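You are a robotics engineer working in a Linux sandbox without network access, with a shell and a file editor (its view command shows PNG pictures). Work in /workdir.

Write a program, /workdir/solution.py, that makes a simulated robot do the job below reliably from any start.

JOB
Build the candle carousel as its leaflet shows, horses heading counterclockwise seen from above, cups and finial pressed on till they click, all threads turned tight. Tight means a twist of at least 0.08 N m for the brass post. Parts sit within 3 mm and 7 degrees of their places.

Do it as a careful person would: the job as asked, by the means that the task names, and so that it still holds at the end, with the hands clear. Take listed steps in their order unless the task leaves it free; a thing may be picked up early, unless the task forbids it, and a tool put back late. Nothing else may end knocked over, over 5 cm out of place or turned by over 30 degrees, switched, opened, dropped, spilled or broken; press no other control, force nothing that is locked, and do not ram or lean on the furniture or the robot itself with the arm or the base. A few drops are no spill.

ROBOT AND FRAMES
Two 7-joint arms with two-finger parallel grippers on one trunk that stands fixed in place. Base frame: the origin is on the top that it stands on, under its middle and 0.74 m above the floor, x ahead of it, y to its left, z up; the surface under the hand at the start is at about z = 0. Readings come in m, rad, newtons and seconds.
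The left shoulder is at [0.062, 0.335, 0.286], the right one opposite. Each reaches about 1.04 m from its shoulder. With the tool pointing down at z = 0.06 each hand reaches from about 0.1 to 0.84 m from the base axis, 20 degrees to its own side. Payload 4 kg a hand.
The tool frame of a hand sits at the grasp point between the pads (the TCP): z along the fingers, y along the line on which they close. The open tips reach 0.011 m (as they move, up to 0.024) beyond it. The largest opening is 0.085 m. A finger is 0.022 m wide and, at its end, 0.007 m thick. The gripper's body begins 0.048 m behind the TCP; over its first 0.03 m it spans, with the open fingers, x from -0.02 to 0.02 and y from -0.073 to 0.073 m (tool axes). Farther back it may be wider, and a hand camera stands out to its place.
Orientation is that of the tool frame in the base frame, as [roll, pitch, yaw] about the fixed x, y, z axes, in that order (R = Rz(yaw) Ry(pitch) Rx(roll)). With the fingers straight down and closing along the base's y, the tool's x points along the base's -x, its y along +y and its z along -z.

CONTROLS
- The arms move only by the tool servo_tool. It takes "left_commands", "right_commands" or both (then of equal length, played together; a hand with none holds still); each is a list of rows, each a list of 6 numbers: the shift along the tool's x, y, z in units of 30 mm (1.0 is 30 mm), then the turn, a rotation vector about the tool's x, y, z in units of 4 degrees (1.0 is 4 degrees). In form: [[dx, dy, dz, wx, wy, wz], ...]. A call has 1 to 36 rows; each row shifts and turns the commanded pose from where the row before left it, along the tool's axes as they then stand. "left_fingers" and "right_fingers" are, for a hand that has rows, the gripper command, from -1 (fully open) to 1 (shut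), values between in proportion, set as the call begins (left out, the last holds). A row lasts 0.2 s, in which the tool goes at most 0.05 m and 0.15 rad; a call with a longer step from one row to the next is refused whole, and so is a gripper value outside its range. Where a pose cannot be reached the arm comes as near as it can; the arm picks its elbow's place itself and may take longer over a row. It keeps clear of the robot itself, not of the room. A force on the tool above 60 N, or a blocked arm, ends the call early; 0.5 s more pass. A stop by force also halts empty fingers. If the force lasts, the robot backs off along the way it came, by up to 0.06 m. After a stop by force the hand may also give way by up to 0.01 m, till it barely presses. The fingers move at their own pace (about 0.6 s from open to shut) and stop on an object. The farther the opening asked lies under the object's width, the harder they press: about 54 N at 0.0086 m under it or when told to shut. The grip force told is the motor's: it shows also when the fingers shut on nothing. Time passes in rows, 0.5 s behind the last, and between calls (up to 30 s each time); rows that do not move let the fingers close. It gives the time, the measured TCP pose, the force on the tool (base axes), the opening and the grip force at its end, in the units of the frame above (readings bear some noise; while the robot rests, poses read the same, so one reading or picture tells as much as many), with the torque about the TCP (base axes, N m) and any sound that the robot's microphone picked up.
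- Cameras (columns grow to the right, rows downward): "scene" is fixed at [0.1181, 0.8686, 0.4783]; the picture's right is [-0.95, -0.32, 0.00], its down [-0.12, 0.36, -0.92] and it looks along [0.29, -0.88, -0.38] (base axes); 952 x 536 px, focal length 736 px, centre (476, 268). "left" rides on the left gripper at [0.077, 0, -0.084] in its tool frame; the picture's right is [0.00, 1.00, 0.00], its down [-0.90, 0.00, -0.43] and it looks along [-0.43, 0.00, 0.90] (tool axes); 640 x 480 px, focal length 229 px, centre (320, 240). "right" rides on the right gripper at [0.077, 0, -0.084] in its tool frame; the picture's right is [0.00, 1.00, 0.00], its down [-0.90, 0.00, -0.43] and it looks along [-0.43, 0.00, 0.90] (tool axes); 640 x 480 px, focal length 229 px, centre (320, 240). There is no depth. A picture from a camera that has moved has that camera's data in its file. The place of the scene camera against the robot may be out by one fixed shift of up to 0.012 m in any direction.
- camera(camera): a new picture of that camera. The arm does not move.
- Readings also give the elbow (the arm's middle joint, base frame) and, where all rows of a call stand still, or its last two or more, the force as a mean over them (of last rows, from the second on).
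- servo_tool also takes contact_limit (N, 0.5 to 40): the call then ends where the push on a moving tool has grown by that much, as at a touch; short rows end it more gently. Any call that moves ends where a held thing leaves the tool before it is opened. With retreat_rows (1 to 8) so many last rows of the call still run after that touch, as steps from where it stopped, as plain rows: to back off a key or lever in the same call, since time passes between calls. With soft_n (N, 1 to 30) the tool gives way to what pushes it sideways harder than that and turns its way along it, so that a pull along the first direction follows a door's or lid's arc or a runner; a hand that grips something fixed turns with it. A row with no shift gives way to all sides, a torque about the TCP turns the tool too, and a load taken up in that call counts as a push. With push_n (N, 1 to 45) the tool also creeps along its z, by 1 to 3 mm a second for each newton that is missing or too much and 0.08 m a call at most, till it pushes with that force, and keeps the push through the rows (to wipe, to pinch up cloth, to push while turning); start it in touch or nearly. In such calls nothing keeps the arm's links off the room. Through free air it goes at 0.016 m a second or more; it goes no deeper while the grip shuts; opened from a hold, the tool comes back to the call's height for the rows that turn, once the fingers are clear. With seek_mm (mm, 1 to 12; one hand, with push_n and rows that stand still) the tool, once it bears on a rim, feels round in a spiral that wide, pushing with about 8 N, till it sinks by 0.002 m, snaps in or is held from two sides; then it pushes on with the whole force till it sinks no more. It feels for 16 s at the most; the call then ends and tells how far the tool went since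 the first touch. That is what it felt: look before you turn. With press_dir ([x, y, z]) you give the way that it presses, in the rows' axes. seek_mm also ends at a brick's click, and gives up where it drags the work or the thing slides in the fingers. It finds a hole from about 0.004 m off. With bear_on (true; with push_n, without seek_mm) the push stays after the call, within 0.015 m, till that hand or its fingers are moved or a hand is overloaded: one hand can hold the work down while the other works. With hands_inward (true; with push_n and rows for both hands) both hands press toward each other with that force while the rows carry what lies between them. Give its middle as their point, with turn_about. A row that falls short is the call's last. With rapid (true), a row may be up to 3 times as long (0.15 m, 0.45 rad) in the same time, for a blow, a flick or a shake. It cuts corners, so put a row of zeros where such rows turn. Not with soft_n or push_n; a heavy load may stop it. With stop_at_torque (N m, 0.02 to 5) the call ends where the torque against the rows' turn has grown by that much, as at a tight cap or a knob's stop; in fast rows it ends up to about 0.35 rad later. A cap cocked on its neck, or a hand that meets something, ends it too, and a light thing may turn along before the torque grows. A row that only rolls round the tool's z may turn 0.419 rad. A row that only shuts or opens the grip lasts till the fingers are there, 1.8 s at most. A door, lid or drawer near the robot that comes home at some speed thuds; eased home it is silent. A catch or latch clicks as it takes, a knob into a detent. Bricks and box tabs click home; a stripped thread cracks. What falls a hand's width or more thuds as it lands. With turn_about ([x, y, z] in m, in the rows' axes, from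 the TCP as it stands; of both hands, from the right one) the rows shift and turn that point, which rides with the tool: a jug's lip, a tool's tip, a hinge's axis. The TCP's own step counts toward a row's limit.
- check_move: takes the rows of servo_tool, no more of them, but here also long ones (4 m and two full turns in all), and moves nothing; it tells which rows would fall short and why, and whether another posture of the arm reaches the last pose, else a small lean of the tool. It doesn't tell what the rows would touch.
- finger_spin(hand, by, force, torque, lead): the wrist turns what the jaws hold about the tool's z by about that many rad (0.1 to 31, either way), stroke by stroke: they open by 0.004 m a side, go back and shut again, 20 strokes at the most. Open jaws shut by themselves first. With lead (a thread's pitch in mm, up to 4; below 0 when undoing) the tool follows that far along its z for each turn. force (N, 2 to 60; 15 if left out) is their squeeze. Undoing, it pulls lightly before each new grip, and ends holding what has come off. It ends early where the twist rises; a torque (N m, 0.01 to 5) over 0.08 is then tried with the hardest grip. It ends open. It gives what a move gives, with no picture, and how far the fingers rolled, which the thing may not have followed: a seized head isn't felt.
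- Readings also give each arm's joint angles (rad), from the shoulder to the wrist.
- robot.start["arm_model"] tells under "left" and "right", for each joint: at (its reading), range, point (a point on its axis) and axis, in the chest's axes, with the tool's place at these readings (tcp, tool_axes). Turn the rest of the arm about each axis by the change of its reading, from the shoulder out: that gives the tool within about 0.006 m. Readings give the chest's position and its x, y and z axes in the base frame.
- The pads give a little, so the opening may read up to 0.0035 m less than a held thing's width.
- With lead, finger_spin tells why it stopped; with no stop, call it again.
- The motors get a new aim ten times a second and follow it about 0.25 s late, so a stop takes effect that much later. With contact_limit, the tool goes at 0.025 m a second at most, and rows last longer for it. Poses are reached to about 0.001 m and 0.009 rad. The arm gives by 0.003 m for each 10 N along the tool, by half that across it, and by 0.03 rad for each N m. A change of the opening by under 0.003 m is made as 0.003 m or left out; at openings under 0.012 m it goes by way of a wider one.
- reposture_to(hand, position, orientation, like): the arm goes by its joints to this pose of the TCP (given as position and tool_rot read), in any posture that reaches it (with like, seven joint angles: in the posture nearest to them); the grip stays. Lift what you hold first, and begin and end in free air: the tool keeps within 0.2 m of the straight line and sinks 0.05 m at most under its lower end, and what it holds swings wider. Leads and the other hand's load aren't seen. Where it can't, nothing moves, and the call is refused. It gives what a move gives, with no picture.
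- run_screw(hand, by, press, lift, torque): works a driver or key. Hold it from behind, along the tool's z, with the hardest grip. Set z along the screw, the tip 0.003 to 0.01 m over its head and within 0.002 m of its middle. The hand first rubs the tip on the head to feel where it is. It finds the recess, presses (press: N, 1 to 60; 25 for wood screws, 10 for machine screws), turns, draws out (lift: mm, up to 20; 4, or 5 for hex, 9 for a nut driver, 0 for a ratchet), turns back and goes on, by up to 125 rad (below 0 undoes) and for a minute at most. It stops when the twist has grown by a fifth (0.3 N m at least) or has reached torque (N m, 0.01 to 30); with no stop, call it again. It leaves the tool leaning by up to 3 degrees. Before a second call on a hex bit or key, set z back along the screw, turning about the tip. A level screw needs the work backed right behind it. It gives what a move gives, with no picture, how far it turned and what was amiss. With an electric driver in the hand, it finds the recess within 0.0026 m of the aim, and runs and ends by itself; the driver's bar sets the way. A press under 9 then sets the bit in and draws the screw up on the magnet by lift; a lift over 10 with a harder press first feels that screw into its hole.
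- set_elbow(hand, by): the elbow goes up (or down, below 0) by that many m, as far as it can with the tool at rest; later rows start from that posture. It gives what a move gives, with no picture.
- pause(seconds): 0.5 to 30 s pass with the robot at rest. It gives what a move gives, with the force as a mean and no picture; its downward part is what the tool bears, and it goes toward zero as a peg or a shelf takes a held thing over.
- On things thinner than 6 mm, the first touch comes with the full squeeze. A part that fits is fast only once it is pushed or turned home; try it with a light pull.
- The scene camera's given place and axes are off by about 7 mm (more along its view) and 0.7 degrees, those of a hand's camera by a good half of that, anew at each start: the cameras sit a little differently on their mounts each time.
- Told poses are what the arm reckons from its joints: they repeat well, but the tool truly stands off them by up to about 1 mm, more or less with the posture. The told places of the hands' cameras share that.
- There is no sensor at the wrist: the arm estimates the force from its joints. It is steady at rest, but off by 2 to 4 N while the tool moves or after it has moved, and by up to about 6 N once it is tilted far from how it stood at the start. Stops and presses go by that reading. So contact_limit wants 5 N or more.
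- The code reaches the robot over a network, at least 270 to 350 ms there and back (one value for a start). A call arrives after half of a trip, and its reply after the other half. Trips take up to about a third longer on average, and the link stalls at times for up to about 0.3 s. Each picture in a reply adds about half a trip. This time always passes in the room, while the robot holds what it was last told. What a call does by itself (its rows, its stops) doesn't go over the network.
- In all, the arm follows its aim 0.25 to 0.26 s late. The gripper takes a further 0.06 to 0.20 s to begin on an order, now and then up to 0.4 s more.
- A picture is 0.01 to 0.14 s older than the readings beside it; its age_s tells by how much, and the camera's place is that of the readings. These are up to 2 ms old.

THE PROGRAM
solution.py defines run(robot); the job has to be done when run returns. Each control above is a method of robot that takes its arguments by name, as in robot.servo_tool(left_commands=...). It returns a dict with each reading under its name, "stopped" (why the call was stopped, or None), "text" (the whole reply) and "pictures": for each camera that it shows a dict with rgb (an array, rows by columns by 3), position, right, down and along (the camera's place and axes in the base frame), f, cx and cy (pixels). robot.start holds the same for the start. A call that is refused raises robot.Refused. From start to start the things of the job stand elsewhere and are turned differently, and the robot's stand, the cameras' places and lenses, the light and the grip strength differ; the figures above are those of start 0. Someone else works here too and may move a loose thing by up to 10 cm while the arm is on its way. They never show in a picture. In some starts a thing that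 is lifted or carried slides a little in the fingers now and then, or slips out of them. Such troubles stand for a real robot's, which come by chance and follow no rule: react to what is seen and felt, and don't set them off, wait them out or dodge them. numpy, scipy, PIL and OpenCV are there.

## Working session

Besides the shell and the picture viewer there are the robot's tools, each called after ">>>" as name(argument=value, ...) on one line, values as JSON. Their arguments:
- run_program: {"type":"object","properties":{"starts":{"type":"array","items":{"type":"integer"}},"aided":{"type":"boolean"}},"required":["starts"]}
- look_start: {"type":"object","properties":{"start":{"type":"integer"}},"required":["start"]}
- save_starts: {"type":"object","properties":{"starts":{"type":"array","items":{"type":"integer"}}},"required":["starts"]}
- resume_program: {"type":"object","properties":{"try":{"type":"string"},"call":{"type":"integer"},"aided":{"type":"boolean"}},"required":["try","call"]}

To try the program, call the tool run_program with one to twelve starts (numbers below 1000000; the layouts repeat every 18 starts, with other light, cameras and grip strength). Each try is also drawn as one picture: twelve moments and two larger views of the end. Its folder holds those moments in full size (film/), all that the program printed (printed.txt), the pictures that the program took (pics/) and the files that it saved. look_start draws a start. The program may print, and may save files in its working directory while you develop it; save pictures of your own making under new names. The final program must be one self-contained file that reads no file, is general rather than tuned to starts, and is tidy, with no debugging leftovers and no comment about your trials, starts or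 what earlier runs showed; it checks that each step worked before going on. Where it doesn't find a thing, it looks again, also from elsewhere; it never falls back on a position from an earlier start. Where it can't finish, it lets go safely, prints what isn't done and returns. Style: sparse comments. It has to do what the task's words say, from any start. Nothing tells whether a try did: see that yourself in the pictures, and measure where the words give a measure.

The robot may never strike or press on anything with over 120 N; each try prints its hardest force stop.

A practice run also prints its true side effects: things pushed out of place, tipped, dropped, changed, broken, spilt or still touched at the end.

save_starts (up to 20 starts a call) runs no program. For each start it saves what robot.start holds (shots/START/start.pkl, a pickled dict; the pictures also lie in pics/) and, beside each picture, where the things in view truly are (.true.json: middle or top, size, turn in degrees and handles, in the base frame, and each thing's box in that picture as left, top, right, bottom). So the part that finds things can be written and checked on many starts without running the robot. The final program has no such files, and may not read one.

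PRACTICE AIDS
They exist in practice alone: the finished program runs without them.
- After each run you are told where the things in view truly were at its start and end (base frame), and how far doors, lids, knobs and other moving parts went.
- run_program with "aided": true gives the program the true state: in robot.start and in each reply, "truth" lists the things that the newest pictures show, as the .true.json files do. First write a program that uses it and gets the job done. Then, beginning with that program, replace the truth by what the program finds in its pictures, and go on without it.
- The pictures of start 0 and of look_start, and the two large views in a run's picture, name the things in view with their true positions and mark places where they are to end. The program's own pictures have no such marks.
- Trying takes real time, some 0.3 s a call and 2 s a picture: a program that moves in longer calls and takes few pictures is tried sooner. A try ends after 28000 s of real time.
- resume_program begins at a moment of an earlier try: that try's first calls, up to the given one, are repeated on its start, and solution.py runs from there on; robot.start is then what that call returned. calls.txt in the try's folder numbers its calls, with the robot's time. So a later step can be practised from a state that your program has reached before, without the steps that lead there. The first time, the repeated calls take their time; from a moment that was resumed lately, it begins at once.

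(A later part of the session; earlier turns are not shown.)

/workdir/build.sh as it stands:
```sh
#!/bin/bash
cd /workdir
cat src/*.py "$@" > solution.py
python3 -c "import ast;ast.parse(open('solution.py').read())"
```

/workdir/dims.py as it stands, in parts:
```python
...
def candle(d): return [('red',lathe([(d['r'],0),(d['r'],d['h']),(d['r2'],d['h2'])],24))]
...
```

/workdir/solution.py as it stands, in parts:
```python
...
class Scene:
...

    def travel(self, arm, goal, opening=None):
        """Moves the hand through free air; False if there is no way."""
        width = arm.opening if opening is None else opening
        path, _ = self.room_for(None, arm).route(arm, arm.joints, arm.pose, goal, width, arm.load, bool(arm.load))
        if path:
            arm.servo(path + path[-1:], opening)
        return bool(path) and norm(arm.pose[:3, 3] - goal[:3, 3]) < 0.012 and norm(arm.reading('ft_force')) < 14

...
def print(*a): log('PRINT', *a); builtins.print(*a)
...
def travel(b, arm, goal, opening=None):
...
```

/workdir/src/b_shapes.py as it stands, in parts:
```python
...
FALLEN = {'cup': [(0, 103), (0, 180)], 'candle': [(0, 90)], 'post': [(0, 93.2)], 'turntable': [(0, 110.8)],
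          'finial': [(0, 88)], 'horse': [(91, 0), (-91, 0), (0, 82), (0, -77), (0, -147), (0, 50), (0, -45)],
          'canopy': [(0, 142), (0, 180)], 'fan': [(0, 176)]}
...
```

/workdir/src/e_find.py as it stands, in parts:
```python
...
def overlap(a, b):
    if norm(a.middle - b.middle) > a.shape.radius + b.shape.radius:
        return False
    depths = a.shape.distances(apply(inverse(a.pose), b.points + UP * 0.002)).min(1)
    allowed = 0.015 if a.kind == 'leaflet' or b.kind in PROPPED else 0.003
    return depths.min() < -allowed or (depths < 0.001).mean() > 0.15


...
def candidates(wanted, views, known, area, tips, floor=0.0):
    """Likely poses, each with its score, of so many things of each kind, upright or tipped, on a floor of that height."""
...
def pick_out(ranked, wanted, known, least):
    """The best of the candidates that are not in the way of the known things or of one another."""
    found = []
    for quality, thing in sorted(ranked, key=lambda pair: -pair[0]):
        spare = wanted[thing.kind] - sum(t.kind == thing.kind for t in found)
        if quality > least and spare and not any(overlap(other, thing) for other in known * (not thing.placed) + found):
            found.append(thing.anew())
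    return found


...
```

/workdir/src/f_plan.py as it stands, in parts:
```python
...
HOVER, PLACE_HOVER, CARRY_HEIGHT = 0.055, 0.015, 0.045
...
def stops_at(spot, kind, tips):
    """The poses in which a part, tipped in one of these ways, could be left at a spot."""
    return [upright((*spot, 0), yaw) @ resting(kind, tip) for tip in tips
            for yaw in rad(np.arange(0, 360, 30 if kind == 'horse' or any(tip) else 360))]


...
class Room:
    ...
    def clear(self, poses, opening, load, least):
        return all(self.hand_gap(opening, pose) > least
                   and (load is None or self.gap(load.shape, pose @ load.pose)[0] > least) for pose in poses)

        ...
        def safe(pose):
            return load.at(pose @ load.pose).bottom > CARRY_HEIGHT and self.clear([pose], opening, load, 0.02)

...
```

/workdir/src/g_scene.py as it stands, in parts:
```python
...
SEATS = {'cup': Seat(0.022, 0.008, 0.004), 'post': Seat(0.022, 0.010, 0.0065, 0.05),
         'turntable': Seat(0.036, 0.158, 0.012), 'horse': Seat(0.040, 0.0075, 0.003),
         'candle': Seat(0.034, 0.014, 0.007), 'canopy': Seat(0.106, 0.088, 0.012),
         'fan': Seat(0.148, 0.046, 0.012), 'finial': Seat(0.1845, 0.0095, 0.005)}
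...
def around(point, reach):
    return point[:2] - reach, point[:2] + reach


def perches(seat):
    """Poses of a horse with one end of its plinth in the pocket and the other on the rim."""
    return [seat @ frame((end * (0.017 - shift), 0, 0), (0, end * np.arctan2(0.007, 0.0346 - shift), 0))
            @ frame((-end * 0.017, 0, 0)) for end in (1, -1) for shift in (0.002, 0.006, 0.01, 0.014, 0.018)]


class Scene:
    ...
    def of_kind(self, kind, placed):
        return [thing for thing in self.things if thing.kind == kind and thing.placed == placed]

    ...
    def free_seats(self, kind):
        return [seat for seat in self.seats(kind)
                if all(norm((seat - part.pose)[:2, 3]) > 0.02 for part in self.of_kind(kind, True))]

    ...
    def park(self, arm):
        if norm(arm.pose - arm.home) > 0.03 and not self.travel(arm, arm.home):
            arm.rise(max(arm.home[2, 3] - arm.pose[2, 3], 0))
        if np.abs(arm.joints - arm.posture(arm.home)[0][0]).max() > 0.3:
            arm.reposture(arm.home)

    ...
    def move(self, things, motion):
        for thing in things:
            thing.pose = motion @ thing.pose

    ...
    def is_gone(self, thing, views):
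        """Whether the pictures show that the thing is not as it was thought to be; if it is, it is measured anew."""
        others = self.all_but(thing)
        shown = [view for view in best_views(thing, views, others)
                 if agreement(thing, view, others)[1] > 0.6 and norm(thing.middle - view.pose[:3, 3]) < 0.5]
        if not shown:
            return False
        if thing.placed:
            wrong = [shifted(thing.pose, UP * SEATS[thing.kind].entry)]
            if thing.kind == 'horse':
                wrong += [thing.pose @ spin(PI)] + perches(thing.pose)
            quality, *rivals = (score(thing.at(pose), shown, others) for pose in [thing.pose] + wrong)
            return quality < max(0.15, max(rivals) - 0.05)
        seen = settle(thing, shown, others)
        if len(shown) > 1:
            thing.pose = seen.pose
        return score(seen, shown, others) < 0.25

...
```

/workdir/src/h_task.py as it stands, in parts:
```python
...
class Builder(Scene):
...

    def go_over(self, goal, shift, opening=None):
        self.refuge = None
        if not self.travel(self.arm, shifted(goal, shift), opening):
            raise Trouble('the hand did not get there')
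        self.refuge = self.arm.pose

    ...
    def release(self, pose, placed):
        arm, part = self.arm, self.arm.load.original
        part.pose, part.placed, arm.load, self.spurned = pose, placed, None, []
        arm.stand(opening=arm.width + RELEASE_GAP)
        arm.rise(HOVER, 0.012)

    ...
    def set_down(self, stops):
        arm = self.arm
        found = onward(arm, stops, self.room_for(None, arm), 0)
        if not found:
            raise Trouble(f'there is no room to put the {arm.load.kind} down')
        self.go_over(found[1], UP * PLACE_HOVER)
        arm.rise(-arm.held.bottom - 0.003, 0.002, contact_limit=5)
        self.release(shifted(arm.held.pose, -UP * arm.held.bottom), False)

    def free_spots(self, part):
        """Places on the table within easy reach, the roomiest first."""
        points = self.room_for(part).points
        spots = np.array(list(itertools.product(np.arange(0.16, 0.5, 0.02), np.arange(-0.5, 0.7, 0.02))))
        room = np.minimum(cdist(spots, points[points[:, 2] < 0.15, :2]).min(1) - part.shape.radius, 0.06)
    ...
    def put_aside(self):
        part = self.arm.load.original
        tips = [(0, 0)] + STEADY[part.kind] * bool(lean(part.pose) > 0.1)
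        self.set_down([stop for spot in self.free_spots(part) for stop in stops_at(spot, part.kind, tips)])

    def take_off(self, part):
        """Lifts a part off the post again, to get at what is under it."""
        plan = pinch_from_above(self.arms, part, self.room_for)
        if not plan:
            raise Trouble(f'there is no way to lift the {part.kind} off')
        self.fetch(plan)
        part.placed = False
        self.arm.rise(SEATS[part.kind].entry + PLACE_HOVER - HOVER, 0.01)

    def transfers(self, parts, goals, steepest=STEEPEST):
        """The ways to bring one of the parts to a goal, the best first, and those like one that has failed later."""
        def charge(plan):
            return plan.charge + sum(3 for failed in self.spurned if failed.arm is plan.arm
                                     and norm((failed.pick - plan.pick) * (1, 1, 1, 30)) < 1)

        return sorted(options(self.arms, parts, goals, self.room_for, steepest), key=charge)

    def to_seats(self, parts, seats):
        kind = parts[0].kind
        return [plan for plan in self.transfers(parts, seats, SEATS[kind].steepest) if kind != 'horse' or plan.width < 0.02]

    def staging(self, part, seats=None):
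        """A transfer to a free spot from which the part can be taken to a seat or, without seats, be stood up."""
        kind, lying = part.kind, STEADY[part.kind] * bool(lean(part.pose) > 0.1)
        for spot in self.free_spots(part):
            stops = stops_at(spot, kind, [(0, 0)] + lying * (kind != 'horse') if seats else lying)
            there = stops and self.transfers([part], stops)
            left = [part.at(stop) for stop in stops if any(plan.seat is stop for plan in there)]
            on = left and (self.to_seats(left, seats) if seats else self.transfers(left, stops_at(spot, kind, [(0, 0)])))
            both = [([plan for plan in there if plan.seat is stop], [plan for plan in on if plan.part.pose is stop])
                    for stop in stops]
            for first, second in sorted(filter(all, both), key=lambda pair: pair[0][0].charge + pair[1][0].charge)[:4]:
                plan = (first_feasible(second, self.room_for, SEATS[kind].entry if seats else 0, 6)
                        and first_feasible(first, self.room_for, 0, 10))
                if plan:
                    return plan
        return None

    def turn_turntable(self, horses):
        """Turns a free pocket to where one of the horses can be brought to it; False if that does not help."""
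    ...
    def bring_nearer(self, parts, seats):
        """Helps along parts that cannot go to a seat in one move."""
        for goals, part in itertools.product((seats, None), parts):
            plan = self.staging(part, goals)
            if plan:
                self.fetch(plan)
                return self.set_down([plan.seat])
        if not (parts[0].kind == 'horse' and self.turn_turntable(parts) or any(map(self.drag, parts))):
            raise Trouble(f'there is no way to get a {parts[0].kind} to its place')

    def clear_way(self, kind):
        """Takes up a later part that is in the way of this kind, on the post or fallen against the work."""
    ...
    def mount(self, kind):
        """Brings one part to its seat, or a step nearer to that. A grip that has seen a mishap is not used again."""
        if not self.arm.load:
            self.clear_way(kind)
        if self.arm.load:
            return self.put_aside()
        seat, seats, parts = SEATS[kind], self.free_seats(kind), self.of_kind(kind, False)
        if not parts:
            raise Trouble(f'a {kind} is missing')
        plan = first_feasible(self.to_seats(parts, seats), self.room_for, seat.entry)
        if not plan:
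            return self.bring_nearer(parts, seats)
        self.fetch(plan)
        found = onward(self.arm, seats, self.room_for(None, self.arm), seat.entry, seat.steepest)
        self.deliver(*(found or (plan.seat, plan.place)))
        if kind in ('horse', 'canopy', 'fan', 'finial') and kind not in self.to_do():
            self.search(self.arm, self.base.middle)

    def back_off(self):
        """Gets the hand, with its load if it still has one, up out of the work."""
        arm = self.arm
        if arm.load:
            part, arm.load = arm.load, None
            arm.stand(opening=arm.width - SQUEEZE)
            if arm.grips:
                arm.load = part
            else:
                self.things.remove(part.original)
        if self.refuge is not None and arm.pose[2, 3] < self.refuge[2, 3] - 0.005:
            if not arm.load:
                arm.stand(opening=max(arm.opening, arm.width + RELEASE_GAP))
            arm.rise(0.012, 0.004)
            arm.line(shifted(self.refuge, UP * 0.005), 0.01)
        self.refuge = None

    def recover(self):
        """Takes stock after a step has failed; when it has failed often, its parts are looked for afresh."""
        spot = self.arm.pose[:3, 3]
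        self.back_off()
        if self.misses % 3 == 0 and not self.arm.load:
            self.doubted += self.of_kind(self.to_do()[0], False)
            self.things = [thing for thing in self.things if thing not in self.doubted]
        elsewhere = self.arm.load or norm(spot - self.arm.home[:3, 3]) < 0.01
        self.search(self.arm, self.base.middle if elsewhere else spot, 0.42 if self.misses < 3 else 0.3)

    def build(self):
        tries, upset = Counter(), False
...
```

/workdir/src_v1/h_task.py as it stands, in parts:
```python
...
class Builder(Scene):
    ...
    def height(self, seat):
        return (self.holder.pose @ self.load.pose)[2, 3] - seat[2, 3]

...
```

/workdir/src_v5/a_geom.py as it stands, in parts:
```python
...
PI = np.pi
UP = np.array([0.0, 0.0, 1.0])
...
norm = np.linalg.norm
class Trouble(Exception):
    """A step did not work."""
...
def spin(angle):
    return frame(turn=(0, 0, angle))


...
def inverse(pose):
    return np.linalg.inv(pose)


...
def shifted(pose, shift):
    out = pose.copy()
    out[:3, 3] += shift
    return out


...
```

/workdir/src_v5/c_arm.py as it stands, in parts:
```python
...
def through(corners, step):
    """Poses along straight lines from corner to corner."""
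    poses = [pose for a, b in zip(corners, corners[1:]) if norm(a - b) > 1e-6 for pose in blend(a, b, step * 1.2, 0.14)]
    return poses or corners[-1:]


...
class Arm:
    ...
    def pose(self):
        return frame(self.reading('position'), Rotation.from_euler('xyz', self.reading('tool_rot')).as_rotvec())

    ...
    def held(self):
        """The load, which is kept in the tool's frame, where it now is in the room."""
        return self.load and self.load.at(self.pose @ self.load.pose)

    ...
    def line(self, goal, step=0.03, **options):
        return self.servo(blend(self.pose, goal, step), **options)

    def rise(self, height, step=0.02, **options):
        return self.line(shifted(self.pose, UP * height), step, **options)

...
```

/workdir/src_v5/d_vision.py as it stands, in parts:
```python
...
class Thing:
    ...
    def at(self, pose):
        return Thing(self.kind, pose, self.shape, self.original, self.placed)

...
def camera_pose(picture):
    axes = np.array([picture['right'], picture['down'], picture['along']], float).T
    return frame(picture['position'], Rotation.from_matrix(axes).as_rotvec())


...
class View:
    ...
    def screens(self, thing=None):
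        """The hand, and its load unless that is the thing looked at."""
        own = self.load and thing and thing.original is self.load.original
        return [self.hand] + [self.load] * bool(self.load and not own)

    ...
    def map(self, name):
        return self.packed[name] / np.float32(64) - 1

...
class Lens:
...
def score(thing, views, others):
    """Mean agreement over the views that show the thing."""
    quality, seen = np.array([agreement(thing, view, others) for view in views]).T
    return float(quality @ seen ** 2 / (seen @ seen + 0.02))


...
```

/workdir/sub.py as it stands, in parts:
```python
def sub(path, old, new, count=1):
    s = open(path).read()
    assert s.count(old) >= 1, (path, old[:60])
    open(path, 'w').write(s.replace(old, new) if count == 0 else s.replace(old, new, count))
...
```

```bash
cd /workdir && cp -r src src_v6 && cat > e.py <<'EOF'
from sub import *
sub('src/e_find.py','''        spare = wanted[thing.kind] - sum(t.kind == thing.kind for t in found)
        if quality > least and spare and not any(overlap(other, thing) for other in known * (not thing.placed) + found):
''','''        spare = wanted[thing.kind] - sum(other.kind == thing.kind for other in found)
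        others = [other for other in known if other.kind == thing.kind or not thing.placed] + found
        if quality > least and spare and not any(overlap(other, thing) for other in others):
''')
sub('src/g_scene.py','''            wrong = [shifted(thing.pose, UP * SEATS[thing.kind].entry)]
            if thing.kind == 'horse':
                wrong += [thing.pose @ spin(PI)] + perches(thing.pose)
            quality, *rivals = (score(thing.at(pose), shown, others) for pose in [thing.pose] + wrong)
            return quality < max(0.15, max(rivals) - 0.05)
''','''            wrong = []
            if thing.kind == 'horse' and len(shown) > 1:
                wrong = [shifted(thing.pose, UP * SEATS['horse'].entry), thing.pose @ spin(PI), *perches(thing.pose)]
            rivals = [score(thing.at(pose), shown, others) - 0.05 for pose in wrong]
            return score(thing, shown, others) < max([0.15] + rivals)
''')
sub('src/h_task.py','''        self.go_over(found[1], UP * PLACE_HOVER)
        arm.rise(-arm.held.bottom - 0.003, 0.002, contact_limit=5)
        self.release(shifted(arm.held.pose, -UP * arm.held.bottom), False)
''','''        self.go_over(found[1], UP * PLACE_HOVER)
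        self.let_down()

    def let_down(self):
        arm = self.arm
        arm.rise(-arm.held.bottom - 0.003, 0.002, contact_limit=5)
        self.release(shifted(arm.held.pose, -UP * arm.held.bottom), False)
''')
sub('src/h_task.py','''        """Lifts a part off the post again, to get at what is under it."""''','''        """Lifts a part off its seat again, to get at an earlier one."""''')
sub('src/h_task.py','''        self.arm.rise(SEATS[part.kind].entry + PLACE_HOVER - HOVER, 0.01)
''','''        self.arm.rise(max(SEATS[part.kind].entry + PLACE_HOVER - HOVER, 0), 0.01)
''')
sub('src/h_task.py','''        if not (parts[0].kind == 'horse' and self.turn_turntable(parts) or any(map(self.drag, parts))):
            raise Trouble(f'there is no way to get a {parts[0].kind} to its place')
''','''        if kind == 'horse' and self.turn_turntable(parts):
            return
        if kind == 'horse' and candles:
            self.take_off(min(candles, key=lambda candle: norm(candle.middle - parts[0].middle)))
            return self.put_aside()
        if not any(map(self.drag, parts)):
            raise Trouble(f'there is no way to get a {kind} to its place')
''')
sub('src/h_task.py','''        """Helps along parts that cannot go to a seat in one move."""
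''','''        """Helps along parts that cannot go to a seat in one move."""
        kind, candles = parts[0].kind, self.of_kind('candle', True)
''')
sub('src/h_task.py','''        if not self.arm.load:
            self.clear_way(kind)
        if self.arm.load:
            return self.put_aside()
        seat, seats, parts = SEATS[kind], self.free_seats(kind), self.of_kind(kind, False)
''','''        seat, seats, parts = SEATS[kind], self.free_seats(kind), self.of_kind(kind, False)
        if not self.arm.load and (parts or self.misses > 1):
            self.clear_way(kind)
        if self.arm.load:
            return self.put_aside()
''')
sub('src/h_task.py','''            arm.line(shifted(self.refuge, UP * 0.005), 0.01)
        self.refuge = None
''','''            arm.line(shifted(self.refuge, UP * 0.005), 0.01)
        elif self.refuge is None and arm.pose[2, 3] < 0.25:
            arm.rise(0.06, 0.005, contact_limit=8)
        self.refuge = None
''')
sub('src/h_task.py','''        self.back_off()
        if self.arm.load:
            self.put_aside()
        self.park(self.arm)
''','''        self.back_off()
        if self.arm.load:
            try:
                self.put_aside()
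            except Trouble:
                self.arm.load and self.let_down()
        self.park(self.arm)
''')
EOF
python3 e.py && ./build.sh && sed -n '/def back_off/,$p' src/h_task.py
```

```text
    def back_off(self):
        """Gets the hand, with its load if it still has one, up out of the work."""
        arm = self.arm
        if arm.load:
            part, arm.load = arm.load, None
            arm.stand(opening=arm.width - SQUEEZE)
            if arm.grips:
                arm.load = part
            else:
                self.things.remove(part.original)
        if self.refuge is not None and arm.pose[2, 3] < self.refuge[2, 3] - 0.005:
            if not arm.load:
                arm.stand(opening=max(arm.opening, arm.width + RELEASE_GAP))
            arm.rise(0.012, 0.004)
            arm.line(shifted(self.refuge, UP * 0.005), 0.01)
        elif self.refuge is None and arm.pose[2, 3] < 0.25:
            arm.rise(0.06, 0.005, contact_limit=8)
        self.refuge = None

    def recover(self):
        """Takes stock after a step has failed; when it has failed often, its parts are looked for afresh."""
        spot = self.arm.pose[:3, 3]
        self.back_off()
        if self.misses % 3 == 0 and not self.arm.load:
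            self.doubted += self.of_kind(self.to_do()[0], False)
            self.things = [thing for thing in self.things if thing not in self.doubted]
        elsewhere = self.arm.load or norm(spot - self.arm.home[:3, 3]) < 0.01
        self.search(self.arm, self.base.middle if elsewhere else spot, 0.42 if self.misses < 3 else 0.3)

    def build(self):
        tries, upset = Counter(), False
        while self.to_do() and tries[len(self.work)] < MOST_TRIES and not self.of_kind('finial', True):
            tries[len(self.work)] += 1
            try:
                if upset:
                    self.recover()
                else:
                    self.mount(self.to_do()[0])
                    self.park(self.arm)
                upset = False
            except (Trouble, self.robot.Refused) as trouble:
                print('Trouble:', trouble)
                upset, self.misses = True, self.misses + 1

    def stand_down(self):
        self.back_off()
        if self.arm.load:
            try:
                self.put_aside()
            except Trouble:
                self.arm.load and self.let_down()
        self.park(self.arm)


def run(robot):
    builder = Builder(robot)
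    try:
        builder.explore()
        builder.build()
        builder.stand_down()
    except (Trouble, robot.Refused) as trouble:
        print('Stopped:', trouble)
    print('Not done: ' + ', '.join(builder.to_do()) if builder.to_do() else 'The carousel is built.')
```

```bash
cd /workdir && cat > e.py <<'EOF'
from sub import *
sub('src/h_task.py','''        if self.arm.load:
            try:
                self.put_aside()
            except Trouble:
                self.arm.load and self.let_down()
        self.park(self.arm)
''','''        if self.arm.load:
            try:
                self.put_aside()
            except Trouble:
                self.back_off()
        if self.arm.load:
            self.let_down()
        for arm in self.arms:
            self.park(arm)
''')
sub('src/h_task.py','''    def go_over(self, goal, shift, opening=None):
        self.refuge = None
''','''    def travel(self, arm, goal, opening=None):
        self.refuge = None
        return super().travel(arm, goal, opening)

    def go_over(self, goal, shift, opening=None):
        """Travels to just above the goal, and keeps that place as the way back out."""
''')
EOF
python3 e.py && ./build.sh && cat runs/02[7-9]*/log.txt runs/03*/log.txt | grep PRINT | sed 's/[0-9.]\+//g' | cut -c1-120 | sort | uniq -c | sort -rn; awk 'length>120' solution.py | wc -l;  awk 'length>125 {print FILENAME": "FNR": "length}' src/*.py; python3 -m pyflakes solution.py 2>&1 | head
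```

```text
     46 PRINT Trouble: dropped
     24 PRINT The carousel is built
      7 PRINT Trouble: a finial is missing
      7 PRINT Trouble: a candle is missing
      6 PRINT Trouble: the horse slipped out
      6 PRINT Trouble: the horse is not in the fingers
      5 PRINT Trouble: there is no room to put the horse down
      4 PRINT Trouble: there is no way to get a horse to its place
      4 PRINT Trouble: a horse is missing
      3 PRINT Trouble: the turntable is not where it was
      3 PRINT Trouble: the horse is not to be seen in its place
      3 PRINT Trouble: the horse does not go in
      3 PRINT Trouble: the hand did not get there
      3 PRINT Trouble: the cup is not where it was
      3 PRINT Trouble: the cup did not click
      2 PRINT Trouble: the horse has shifted in the fingers
      1 PRINT Trouble: there is no way to get a candle to its place
      1 PRINT Trouble: the post slipped out
      1 PRINT Trouble: the horse is not where it was
      1 PRINT Trouble: the cup slipped out
      1 PRINT Trouble: the canopy slipped out
      1 PRINT Stopped: there is no room to put the horse down
      1 PRINT Not done: horse, canopy, fan, finial
      1 PRINT Not done: horse, candle, canopy, fan, finial
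      1 PRINT Not done: finial
      1 PRINT Not done: candle, canopy, fan, finial
9
src/g_scene.py: 247: 130
python3.13: No module named pyflakes
```

```bash
cd /workdir && cat > unused.py <<'EOF'
import ast,re,collections
s=open('solution.py').read(); t=ast.parse(s)
uses=collections.Counter()
for n in ast.walk(t):
    if isinstance(n,ast.Name) and isinstance(n.ctx,ast.Load): uses[n.id]+=1
    if isinstance(n,ast.Attribute) and isinstance(n.ctx,ast.Load): uses[n.attr]+=1
defs=[]
for n in ast.walk(t):
    if isinstance(n,(ast.FunctionDef,ast.ClassDef)): defs.append(n.name)
    if isinstance(n,ast.Name) and isinstance(n.ctx,ast.Store): defs.append(n.id)
    if isinstance(n,ast.Attribute) and isinstance(n.ctx,ast.Store): defs.append(n.attr)
    if isinstance(n,ast.alias): defs.append(n.asname or n.name)
print('unused',sorted({d for d in defs if not uses[d]}))
for f in ast.walk(t):
    if isinstance(f,ast.FunctionDef):
        names={n.id for n in ast.walk(f) if isinstance(n,ast.Name) and isinstance(n.ctx,ast.Load)}
        st={n.id for n in ast.walk(f) if isinstance(n,ast.Name) and isinstance(n.ctx,ast.Store)}|{a.arg for a in f.args.args}
        u=st-names-{'_','self'}
        if u: print(f.name,u)
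for i,l in enumerate(s.split('\n'),1):
    if len(l)>120: print(i,len(l),l)
EOF
python3 unused.py; grep -n "#" solution.py | cut -c1-140
```

```text
unused ['_', 'run']
369 121         twist, roll = np.arctan2(flip * m[:, 1, 2], flip * m[:, 0, 2]), np.arctan2(-flip * m[:, 2, 1], flip * m[:, 2, 0])
564 122         for thing in sorted(things, key=lambda thing: (thing.kind != 'base', thing.kind != 'turntable')) + self.screens():
892 122     """Likely poses, each with its score, of so many things of each kind, upright or tipped, on a floor of that height."""
1098 122             if not self.clear(through([start, a, high_a], step) + through([high_b, b, goal], step), opening, load, 0.002):
1118 124         heights = [pose[2, 3] - 0.015 * next(k for k in itertools.count() if not safe(shifted(pose, UP * -0.015 * (k + 1))))
1299 122         self.lenses = {arm: Lens(inverse(arm.pose) @ camera_pose(robot.start['pictures'][arm.side])) for arm in self.arms}
1505 130             found = [(quality, thing) for quality, thing in candidates(kinds, views, known, around(middle, radius), FALLEN, floor)
1778 124         return [plan for plan in self.transfers(parts, seats, SEATS[kind].steepest) if kind != 'horse' or plan.width < 0.02]
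1787 121             on = left and (self.to_seats(left, seats) if seats else self.transfers(left, stops_at(spot, kind, [(0, 0)])))
23:# ---------------------------------------------------------------- geometry
157:# ---------------------------------------------------------------- shapes, in mm
253:# ---------------------------------------------------------------- arms
440:# ---------------------------------------------------------------- vision
755:# ---------------------------------------------------------------- finding things
1001:# ---------------------------------------------------------------- grips and routes
1008:# Pinch point, yaws, width, how far the fingertips reach past that point, and a charge on the less sure grips.
1261:# ---------------------------------------------------------------- keeping track of the table
1263:# In the leaflet's order: the height of a seated part's foot, how far above that it first meets what it goes on,
1264:# how far above that it counts as having found its way in, and the hand's greatest tilt.
1275:# Where each hand takes its pictures: x, y and yaw.
1280:# Each further survey is shifted in x, y and z, and turned.
1587:# ---------------------------------------------------------------- building
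```

```bash
cd /workdir && export OMP_NUM_THREADS=1 OPENBLAS_NUM_THREADS=1 && cat > e.py <<'EOF'
from sub import *
sub('src/c_arm.py','''        twist, roll = np.arctan2(flip * m[:, 1, 2], flip * m[:, 0, 2]), np.arctan2(-flip * m[:, 2, 1], flip * m[:, 2, 0])
''','''        twist = np.arctan2(flip * m[:, 1, 2], flip * m[:, 0, 2])
        roll = np.arctan2(-flip * m[:, 2, 1], flip * m[:, 2, 0])
''')
sub('src/d_vision.py','''        for thing in sorted(things, key=lambda thing: (thing.kind != 'base', thing.kind != 'turntable')) + self.screens():
''','''        lowest_first = sorted(things, key=lambda thing: (thing.kind != 'base', thing.kind != 'turntable'))
        for thing in lowest_first + self.screens():
''')
sub('src/e_find.py','''"""Likely poses, each with its score, of so many things of each kind, upright or tipped, on a floor of that height."""''',
'''"""Likely poses, with their scores, of so many things of each kind, upright or tipped, at that floor's height."""''')
sub('src/f_plan.py','''            if not self.clear(through([start, a, high_a], step) + through([high_b, b, goal], step), opening, load, 0.002):
''','''            ends = through([start, a, high_a], step) + through([high_b, b, goal], step)
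            if not self.clear(ends, opening, load, 0.002):
''')
sub('src/f_plan.py','''        heights = [pose[2, 3] - 0.015 * next(k for k in itertools.count() if not safe(shifted(pose, UP * -0.015 * (k + 1))))
                   for pose in poses]
''','''        def least_height(pose):
            while safe(shifted(pose, UP * -0.015)):
                pose = shifted(pose, UP * -0.015)
            return pose[2, 3]

        heights = [least_height(pose) for pose in poses]
''')
sub('src/g_scene.py','''        self.lenses = {arm: Lens(inverse(arm.pose) @ camera_pose(robot.start['pictures'][arm.side])) for arm in self.arms}
''','''        pictures = robot.start['pictures']
        self.lenses = {arm: Lens(inverse(arm.pose) @ camera_pose(pictures[arm.side])) for arm in self.arms}
''')
sub('src/g_scene.py','''            found = [(quality, thing) for quality, thing in candidates(kinds, views, known, around(middle, radius), FALLEN, floor)
                     if norm((thing.middle - middle)[:2]) < radius]
''','''            found = candidates(kinds, views, known, around(middle, radius), FALLEN, floor)
            found = [(quality, thing) for quality, thing in found if norm((thing.middle - middle)[:2]) < radius]
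''')
sub('src/h_task.py','''        kind = parts[0].kind
        return [plan for plan in self.transfers(parts, seats, SEATS[kind].steepest) if kind != 'horse' or plan.width < 0.02]
''','''        plans = self.transfers(parts, seats, SEATS[parts[0].kind].steepest)
        return [plan for plan in plans if plan.part.kind != 'horse' or plan.width < 0.02]
''')
sub('src/h_task.py','''            stops = stops_at(spot, kind, [(0, 0)] + lying * (kind != 'horse') if seats else lying)
''','''            standing = stops_at(spot, kind, [(0, 0)])
            stops = stops_at(spot, kind, [(0, 0)] + lying * (kind != 'horse') if seats else lying)
''')
sub('src/h_task.py','''self.transfers(left, stops_at(spot, kind, [(0, 0)])))''','''self.transfers(left, standing))''')
EOF
python3 e.py && ./build.sh && python3 unused.py && (python3 t12.py 0 4 > /tmp/a.txt & python3 t12.py 9 11 > /tmp/b.txt; wait; cat /tmp/a.txt /tmp/b.txt)
```

```text
unused ['_', 'run']
0 t43 cup l0>0|cup l0>0|cup l0>0|cup l10>10|pos l0>0|tur l0>0|hor r30>30|hor r-30>-30|hor l-40>-40|can l0>0(9s)|can r0>0|can l0>0|can l0>0|can l0>0|fan r0>0|fin r-38>50
4 t43 cup r0>0|cup l0>0|cup r20>20(9s)|cup r20S>20|pos l0>0|tur l10>10|hor l-30>-30|hor l-30>-30|hor l-40>-40|can l0>0|can r10>10|can r-20S>-20|can l-40>-40|can l0>0|fan l0>0|fin l38S>-50
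9 t171 cup l0>0|cup r0>0|cup l-10>-10|cup r0>0|pos l0>0|tur r20>20|hor r30>30|hor l-40>-40|DRAG horse [0.09 0.11](126s)|hor r0 STAGE[0.3 0.2]0|hor r-30>-30|can l0>0|can r0>0|can l10>10|can l30>30|can l0>0|fan r0>0|fin r8 STAGE[0.46 0.13]8|fin r-48>40
11 t45 cup l0>0|cup r0>0|cup l-10S>-10|cup l-10>-10|pos l0>0|tur r0>0|hor r30>30|hor l-30>-30|hor r-30 STAGE[0.18 0.06]-30|hor r30>30|can l0>0|can l0>0|can l0>0|can l0>0|can l0>0|fan l10>10|fin r-38>50
```

>>> run_program(starts=[120,121,122,123,124,125,126,127], aided=false)

```text
start 120: the program ran to its end; ended at 1434 s after 504 calls; force stops 0; side effects: none; picture: runs/031_start120/film.png
truly, at the start (base frame, m): carousel base middle [0.333, 0.27, 0.016], turned -90.0 degrees; carousel turntable middle [0.337, 0.482, 0.067], turned 179.0 degrees; carousel horse middle [0.287, 0.583, 0.029], turned -54.0 degrees; carousel horse middle [0.391, 0.612, 0.029], turned -103.0 degrees; carousel horse middle [0.503, 0.28, 0.029], turned -90.0 degrees; striped canopy middle [0.483, 0.45, 0.021], turned -90.0 degrees; wooden fan middle [0.433, 0.045, 0.013], turned -80.0 degrees; short red candle middle [0.5, 0.213, 0.027], turned -76.0 degrees; short red candle middle [0.106, 0.139, 0.027], turned 5.0 degrees; short red candle middle [0.225, 0.108, 0.027], turned -20.0 degrees; short red candle middle [0.093, 0.247, 0.027], turned 50.0 degrees; brass post middle [0.53, 0.564, 0.086], turned -12.0 degrees; yellow finial middle [0.464, 0.587, 0.012], turned 5.0 degrees; candle cup middle [0.187, 0.352, 0.013], turned -50.0 degrees; candle cup middle [0.06, 0.16, 0.013], turned -102.0 degrees; candle cup middle [0.186, 0.23, 0.013], turned 7.0 degrees
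truly, at the end (base frame, m): carousel base middle [0.341, 0.276, 0.016], turned -103.0 degrees; carousel turntable middle [0.341, 0.275, 0.103], turned -47.0 degrees; carousel horse middle [0.377, 0.263, 0.069], turned 73.0 degrees; carousel horse middle [0.332, 0.313, 0.069], turned -169.0 degrees; carousel horse middle [0.311, 0.249, 0.069], turned -47.0 degrees; striped canopy middle [0.341, 0.275, 0.127], turned -13.0 degrees; wooden fan middle [0.341, 0.275, 0.161], turned 18.0 degrees; short red candle middle [0.412, 0.321, 0.061], turned -164.0 degrees; short red candle middle [0.386, 0.205, 0.061], turned 68.0 degrees; short red candle middle [0.269, 0.231, 0.061], turned 177.0 degrees; short red candle middle [0.296, 0.346, 0.061], turned -34.0 degrees; brass post middle [0.341, 0.276, 0.108], turned -175.0 degrees; yellow finial middle [0.341, 0.276, 0.205], turned -118.0 degrees; candle cup middle [0.412, 0.32, 0.035], turned -46.0 degrees; candle cup middle [0.385, 0.204, 0.035], turned -11.0 degrees; candle cup middle [0.27, 0.231, 0.035], turned 55.0 degrees
Trouble: the cup is not where it was
Trouble: the cup is not where it was
Trouble: the turntable slipped out
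The carousel is built.

start 121: the program ran to its end; ended at 1211 s after 423 calls; force stops 0; side effects: none; picture: runs/031_start121/film.png
truly, at the start (base frame, m): carousel base middle [0.333, 0.07, 0.016], turned -90.0 degrees; carousel turntable middle [0.279, 0.308, 0.067], turned -31.0 degrees; carousel horse middle [0.384, 0.391, 0.029], turned 78.0 degrees; carousel horse middle [0.386, 0.502, 0.029], turned -64.0 degrees; striped canopy middle [0.483, 0.25, 0.021], turned -90.0 degrees; wooden fan middle [0.433, -0.155, 0.013], turned -80.0 degrees; short red candle middle [0.508, -0.022, 0.027], turned 100.0 degrees; short red candle middle [0.158, 0.077, 0.027], turned -155.0 degrees; short red candle middle [0.286, -0.289, 0.027], turned -84.0 degrees; brass post middle [0.463, 0.435, 0.086], turned 18.0 degrees; yellow finial middle [0.474, 0.369, 0.012], turned 63.0 degrees; candle cup middle [0.034, -0.115, 0.013], turned -168.0 degrees; candle cup middle [0.116, 0.017, 0.013], turned -173.0 degrees; candle cup middle [0.159, -0.117, 0.013], turned 177.0 degrees; candle cup middle [0.17, -0.034, 0.013], turned 80.0 degrees; carousel leaflet middle [0.642, 0.085, 0.133], turned -90.0 degrees
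truly, at the end (base frame, m): carousel base middle [0.336, 0.07, 0.016], turned -90.0 degrees; carousel turntable middle [0.336, 0.07, 0.103], turned -162.0 degrees; carousel horse middle [0.325, 0.107, 0.069], turned -162.0 degrees; carousel horse middle [0.31, 0.041, 0.069], turned -44.0 degrees; carousel horse middle [0.374, 0.062, 0.069], turned 78.0 degrees; striped canopy middle [0.336, 0.071, 0.127], turned 0.0 degrees; wooden fan middle [0.337, 0.07, 0.161], turned 46.0 degrees; short red candle middle [0.395, 0.13, 0.061], turned 26.0 degrees; short red candle middle [0.396, 0.012, 0.061], turned 137.0 degrees; short red candle middle [0.277, 0.011, 0.061], turned -137.0 degrees; short red candle middle [0.276, 0.129, 0.061], turned 156.0 degrees; brass post middle [0.336, 0.07, 0.108], turned -129.0 degrees; yellow finial middle [0.336, 0.07, 0.205], turned -165.0 degrees; candle cup middle [0.395, 0.13, 0.035], turned -121.0 degrees; candle cup middle [0.277, 0.129, 0.035], turned 21.0 degrees; candle cup middle [0.396, 0.011, 0.035], turned 57.0 degrees
The carousel is built.

start 122: the program ran to its end; ended at 1188 s after 421 calls; force stops 0; side effects: none; picture: runs/031_start122/film.png
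truly, at the start (base frame, m): carousel base middle [0.333, -0.03, 0.016], turned -90.0 degrees; carousel turntable middle [0.2, 0.25, 0.067], turned 72.0 degrees; carousel horse middle [0.281, 0.118, 0.029], turned -172.0 degrees; carousel horse middle [0.166, 0.087, 0.029], turned 156.0 degrees; carousel horse middle [0.434, 0.338, 0.029], turned -39.0 degrees; striped canopy middle [0.41, 0.183, 0.021], turned -76.0 degrees; wooden fan middle [0.433, -0.255, 0.013], turned -80.0 degrees; short red candle middle [0.495, 0.083, 0.027], turned -7.0 degrees; short red candle middle [0.189, -0.099, 0.027], turned 29.0 degrees; short red candle middle [0.144, -0.078, 0.027], turned -97.0 degrees; short red candle middle [0.178, -0.181, 0.027], turned 28.0 degrees; brass post middle [0.517, 0.257, 0.086], turned 1.0 degrees; yellow finial middle [0.536, 0.313, 0.012], turned 34.0 degrees; candle cup middle [0.145, -0.399, 0.013], turned -157.0 degrees; candle cup middle [0.181, -0.013, 0.013], turned 83.0 degrees; large tier middle [0.483, -0.433, 0.017], turned -90.0 degrees
truly, at the end (base frame, m): carousel base middle [0.339, -0.027, 0.016], turned -99.0 degrees; carousel turntable middle [0.339, -0.027, 0.103], turned -112.0 degrees; carousel horse middle [0.344, -0.066, 0.069], turned 8.0 degrees; carousel horse middle [0.369, -0.003, 0.069], turned 128.0 degrees; carousel horse middle [0.302, -0.013, 0.069], turned -112.0 degrees; striped canopy middle [0.339, -0.027, 0.127], turned -83.0 degrees; wooden fan middle [0.339, -0.027, 0.161], turned -143.0 degrees; short red candle middle [0.389, -0.095, 0.061], turned -16.0 degrees; short red candle middle [0.406, 0.022, 0.061], turned 39.0 degrees; short red candle middle [0.289, 0.04, 0.061], turned 180.0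 degrees; short red candle middle [0.271, -0.078, 0.061], turned -130.0 degrees; brass post middle [0.339, -0.027, 0.108], turned -158.0 degrees; yellow finial middle [0.339, -0.027, 0.205], turned 172.0 degrees; candle cup middle [0.389, -0.095, 0.035], turned -18.0 degrees; candle cup middle [0.406, 0.022, 0.035], turned 2.0 degrees; candle cup middle [0.289, 0.04, 0.035], turned -5.0 degrees
The carousel is built.

start 123: the program ran to its end; ended at 1346 s after 478 calls; force stops 0; side effects: none; picture: runs/031_start123/film.png
truly, at the start (base frame, m): carousel base middle [0.364, -0.016, 0.016], turned -92.0 degrees; carousel turntable middle [0.176, 0.175, 0.067], turned -89.0 degrees; carousel horse middle [0.068, 0.146, 0.029], turned -12.0 degrees; carousel horse middle [0.593, 0.322, 0.029], turned -141.0 degrees; carousel horse middle [0.244, 0.411, 0.029], turned -3.0 degrees; striped canopy middle [0.371, 0.227, 0.021], turned 30.0 degrees; wooden fan middle [0.433, -0.255, 0.013], turned -80.0 degrees; short red candle middle [0.26, 0.152, 0.027], turned 29.0 degrees; short red candle middle [0.182, 0.053, 0.027], turned 149.0 degrees; short red candle middle [0.227, -0.063, 0.027], turned -136.0 degrees; short red candle middle [0.278, -0.388, 0.027], turned 170.0 degrees; brass post middle [0.524, 0.282, 0.086], turned 39.0 degrees; yellow finial middle [0.491, 0.208, 0.012], turned 147.0 degrees; candle cup middle [0.201, -0.174, 0.013], turned 161.0 degrees; candle cup middle [0.071, -0.146, 0.013], turned 69.0 degrees; candle cup middle [0.182, -0.083, 0.013], turned -168.0 degrees
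truly, at the end (base frame, m): carousel base middle [0.366, -0.008, 0.016], turned -91.0 degrees; carousel turntable middle [0.366, -0.008, 0.103], turned 17.0 degrees; carousel horse middle [0.393, 0.021, 0.069], turned 136.0 degrees; carousel horse middle [0.378, -0.045, 0.069], turned 17.0 degrees; carousel horse middle [0.329, 0.001, 0.069], turned -102.0 degrees; striped canopy middle [0.367, -0.007, 0.127], turned 179.0 degrees; wooden fan middle [0.366, -0.008, 0.161], turned -1.0 degrees; short red candle middle [0.426, 0.051, 0.061], turned 44.0 degrees; short red candle middle [0.308, 0.052, 0.061], turned 73.0 degrees; short red candle middle [0.306, -0.066, 0.061], turned 75.0 degrees; short red candle middle [0.425, -0.068, 0.061], turned 63.0 degrees; yellow finial middle [0.366, -0.008, 0.205], turned -166.0 degrees; candle cup middle [0.308, 0.053, 0.035], turned 86.0 degrees; candle cup middle [0.425, -0.068, 0.035], turned 11.0 degrees; candle cup middle [0.426, 0.051, 0.035], turned 41.0 degrees; candle cup middle [0.306, -0.066, 0.035], turned 74.0 degrees
The carousel is built.

start 124: the program ran to its end; ended at 1203 s after 432 calls; force stops 0; side effects: none; picture: runs/031_start124/film.png
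truly, at the start (base frame, m): carousel base middle [0.333, -0.03, 0.016], turned -90.0 degrees; carousel turntable middle [0.328, 0.21, 0.067], turned -83.0 degrees; carousel horse middle [0.464, 0.396, 0.029], turned -49.0 degrees; carousel horse middle [0.539, 0.314, 0.029], turned -37.0 degrees; carousel horse middle [0.41, 0.344, 0.029], turned -100.0 degrees; striped canopy middle [0.475, 0.153, 0.021], turned -92.0 degrees; wooden fan middle [0.433, -0.255, 0.013], turned -80.0 degrees; short red candle middle [0.149, -0.3, 0.027], turned 150.0 degrees; short red candle middle [0.229, -0.311, 0.027], turned 57.0 degrees; short red candle middle [0.235, -0.38, 0.027], turned -78.0 degrees; short red candle middle [0.142, -0.345, 0.027], turned 78.0 degrees; brass post middle [0.473, 0.284, 0.086], turned -31.0 degrees; yellow finial middle [0.471, 0.032, 0.02], turned 22.0 degrees; candle cup middle [0.509, -0.047, 0.013], turned 92.0 degrees; candle cup middle [0.146, -0.155, 0.013], turned -128.0 degrees; candle cup middle [0.155, -0.04, 0.013], turned -87.0 degrees
truly, at the end (base frame, m): carousel base middle [0.335, -0.032, 0.016], turned -93.0 degrees; carousel turntable middle [0.334, -0.032, 0.103], turned 86.0 degrees; carousel horse middle [0.313, -0.064, 0.069], turned -32.0 degrees; carousel horse middle [0.317, 0.003, 0.069], turned -153.0 degrees; carousel horse middle [0.374, -0.035, 0.069], turned 86.0 degrees; striped canopy middle [0.334, -0.032, 0.127], turned -48.0 degrees; wooden fan middle [0.335, -0.032, 0.161], turned -93.0 degrees; short red candle middle [0.279, 0.031, 0.061], turned -48.0 degrees; short red candle middle [0.397, 0.025, 0.061], turned -21.0 degrees; short red candle middle [0.391, -0.094, 0.061], turned -156.0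 degrees; short red candle middle [0.273, -0.088, 0.061], turned -76.0 degrees; brass post middle [0.335, -0.032, 0.108], turned 176.0 degrees; yellow finial middle [0.335, -0.032, 0.205], turned -131.0 degrees; candle cup middle [0.272, -0.088, 0.035], turned 133.0 degrees; candle cup middle [0.391, -0.094, 0.035], turned -165.0 degrees; candle cup middle [0.279, 0.031, 0.035], turned -104.0 degrees
The carousel is built.

start 125: the program ran to its end; ended at 1209 s after 427 calls; force stops 0; side effects: none; picture: runs/031_start125/film.png
truly, at the start (base frame, m): carousel base middle [0.333, 0.17, 0.016], turned -90.0 degrees; carousel turntable middle [0.22, 0.396, 0.067], turned -79.0 degrees; carousel horse middle [0.254, 0.604, 0.029], turned -38.0 degrees; carousel horse middle [0.336, 0.464, 0.029], turned -94.0 degrees; carousel horse middle [0.469, 0.52, 0.029], turned -131.0 degrees; striped canopy middle [0.483, 0.35, 0.021], turned -90.0 degrees; wooden fan middle [0.429, -0.059, 0.013], turned -87.0 degrees; short red candle middle [0.059, 0.058, 0.027], turned 125.0 degrees; short red candle middle [0.128, 0.069, 0.027], turned -69.0 degrees; short red candle middle [0.236, 0.011, 0.027], turned 179.0 degrees; brass post middle [0.544, 0.447, 0.086], turned -29.0 degrees; yellow finial middle [0.346, 0.403, 0.012], turned -173.0 degrees; candle cup middle [0.51, 0.194, 0.013], turned 65.0 degrees; candle cup middle [0.117, 0.167, 0.013], turned 148.0 degrees; candle cup middle [0.131, -0.119, 0.013], turned -129.0 degrees; candle cup middle [0.176, 0.087, 0.013], turned 66.0 degrees
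truly, at the end (base frame, m): carousel base middle [0.345, 0.168, 0.016], turned -97.0 degrees; carousel turntable middle [0.345, 0.168, 0.103], turned -22.0 degrees; carousel horse middle [0.331, 0.132, 0.069], turned -22.0 degrees; carousel horse middle [0.32, 0.199, 0.069], turned -142.0 degrees; carousel horse middle [0.383, 0.173, 0.069], turned 98.0 degrees; striped canopy middle [0.345, 0.168, 0.127], turned -171.0 degrees; wooden fan middle [0.345, 0.168, 0.161], turned -37.0 degrees; short red candle middle [0.278, 0.116, 0.061], turned -130.0 degrees; short red candle middle [0.293, 0.234, 0.061], turned 178.0 degrees; short red candle middle [0.411, 0.22, 0.061], turned -46.0 degrees; short red candle middle [0.397, 0.102, 0.061], turned 97.0 degrees; brass post middle [0.345, 0.168, 0.108], turned -180.0 degrees; yellow finial middle [0.345, 0.168, 0.205], turned -142.0 degrees; candle cup middle [0.397, 0.102, 0.035], turned -26.0 degrees; candle cup middle [0.292, 0.234, 0.035], turned -79.0 degrees; candle cup middle [0.279, 0.116, 0.035], turned 88.0 degrees
The carousel is built.

start 126: the program ran to its end; ended at 1217 s after 423 calls; force stops 0; side effects: none; picture: runs/031_start126/film.png
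truly, at the start (base frame, m): carousel base middle [0.333, -0.03, 0.016], turned -90.0 degrees; carousel turntable middle [0.392, 0.383, 0.067], turned -85.0 degrees; carousel horse middle [0.115, 0.107, 0.029], turned -131.0 degrees; carousel horse middle [0.259, 0.245, 0.029], turned 148.0 degrees; carousel horse middle [0.174, 0.248, 0.029], turned -86.0 degrees; striped canopy middle [0.387, 0.197, 0.021], turned 53.0 degrees; wooden fan middle [0.433, -0.255, 0.013], turned -80.0 degrees; short red candle middle [0.262, 0.138, 0.027], turned 148.0 degrees; short red candle middle [0.478, 0.018, 0.027], turned -32.0 degrees; short red candle middle [0.196, -0.068, 0.027], turned -175.0 degrees; short red candle middle [0.159, -0.06, 0.027], turned 72.0 degrees; brass post middle [0.502, 0.236, 0.086], turned 25.0 degrees; yellow finial middle [0.496, -0.045, 0.012], turned 75.0 degrees; candle cup middle [0.135, -0.005, 0.013], turned 162.0 degrees; candle cup middle [0.164, -0.183, 0.013], turned -58.0 degrees; candle cup middle [0.206, -0.272, 0.013], turned -134.0 degrees
truly, at the end (base frame, m): carousel base middle [0.332, -0.034, 0.016], turned -93.0 degrees; carousel turntable middle [0.333, -0.034, 0.103], turned -169.0 degrees; carousel horse middle [0.304, -0.059, 0.069], turned -49.0 degrees; carousel horse middle [0.326, 0.005, 0.069], turned -169.0 degrees; carousel horse middle [0.37, -0.047, 0.069], turned 71.0 degrees; striped canopy middle [0.333, -0.034, 0.127], turned -89.0 degrees; wooden fan middle [0.333, -0.033, 0.161], turned 90.0 degrees; short red candle middle [0.394, 0.023, 0.061], turned 70.0 degrees; short red candle middle [0.27, -0.091, 0.061], turned 175.0 degrees; short red candle middle [0.389, -0.096, 0.061], turned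 108.0 degrees; short red candle middle [0.276, 0.028, 0.061], turned 74.0 degrees; yellow finial middle [0.332, -0.034, 0.205], turned -63.0 degrees; candle cup middle [0.276, 0.028, 0.035], turned 21.0 degrees; candle cup middle [0.389, -0.096, 0.035], turned 0.0 degrees; candle cup middle [0.394, 0.023, 0.035], turned -77.0 degrees; candle cup middle [0.27, -0.09, 0.035], turned 11.0 degrees
The carousel is built.

start 127: the program ran to its end; ended at 1234 s after 437 calls; force stops 0; side effects: none; picture: runs/031_start127/film.png
truly, at the start (base frame, m): carousel base middle [0.333, 0.17, 0.016], turned -90.0 degrees; carousel turntable middle [0.31, 0.395, 0.067], turned -77.0 degrees; carousel horse middle [0.225, 0.528, 0.029], turned -10.0 degrees; carousel horse middle [0.309, 0.603, 0.029], turned 155.0 degrees; striped canopy middle [0.459, 0.388, 0.021], turned -98.0 degrees; wooden fan middle [0.433, -0.055, 0.013], turned -80.0 degrees; short red candle middle [0.177, -0.124, 0.027], turned -155.0 degrees; short red candle middle [0.181, 0.002, 0.027], turned 85.0 degrees; short red candle middle [0.212, -0.079, 0.027], turned -65.0 degrees; short red candle middle [0.105, 0.072, 0.027], turned -65.0 degrees; brass post middle [0.426, 0.502, 0.086], turned -1.0 degrees; yellow finial middle [0.491, 0.283, 0.012], turned 38.0 degrees; candle cup middle [0.236, 0.023, 0.013], turned 121.0 degrees; candle cup middle [0.102, -0.078, 0.013], turned -82.0 degrees; candle cup middle [0.099, -0.186, 0.013], turned 174.0 degrees; candle block middle [0.296, -0.065, 0.008], turned -90.0 degrees
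truly, at the end (base frame, m): carousel base middle [0.338, 0.173, 0.016], turned -91.0 degrees; carousel turntable middle [0.338, 0.173, 0.103], turned -18.0 degrees; carousel horse middle [0.326, 0.136, 0.069], turned -17.0 degrees; carousel horse middle [0.312, 0.202, 0.069], turned -138.0 degrees; carousel horse middle [0.376, 0.182, 0.069], turned 102.0 degrees; striped canopy middle [0.338, 0.173, 0.127], turned 59.0 degrees; wooden fan middle [0.338, 0.174, 0.161], turned -119.0 degrees; short red candle middle [0.398, 0.231, 0.061], turned -126.0 degrees; short red candle middle [0.28, 0.234, 0.061], turned -171.0 degrees; short red candle middle [0.277, 0.115, 0.061], turned 158.0 degrees; short red candle middle [0.396, 0.112, 0.061], turned -141.0 degrees; brass post middle [0.338, 0.173, 0.108], turned -147.0 degrees; yellow finial middle [0.338, 0.173, 0.205], turned -113.0 degrees; candle cup middle [0.279, 0.234, 0.035], turned 89.0 degrees; candle cup middle [0.396, 0.112, 0.035], turned -157.0 degrees; candle cup middle [0.398, 0.231, 0.035], turned 143.0 degrees
The carousel is built.
```

```bash
cd /workdir; ls runs/031_start120 runs/031_start120/film; cat runs/031_start120/printed.txt; tail -5 runs/031_start120/calls.txt | cut -c1-200; cp solution.py solution_031.py
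```

```text
runs/031_start120:
calls.txt
film
film.png
pics
printed.txt
solution.py

runs/031_start120/film:
00_0s.png
01_44s.png
02_84s.png
03_144s.png
04_227s.png
05_328s.png
06_454s.png
07_671s.png
08_937s.png
09_1102s.png
10_1287s.png
11_1434s.png
Trouble: the cup is not where it was
Trouble: the cup is not where it was
Trouble: the turntable slipped out
The carousel is built.
500 1418.6 s camera
501 1423.6 s servo_tool
502 1423.9 s camera
503 1429.2 s servo_tool
504 1433.6 s reposture_to
```

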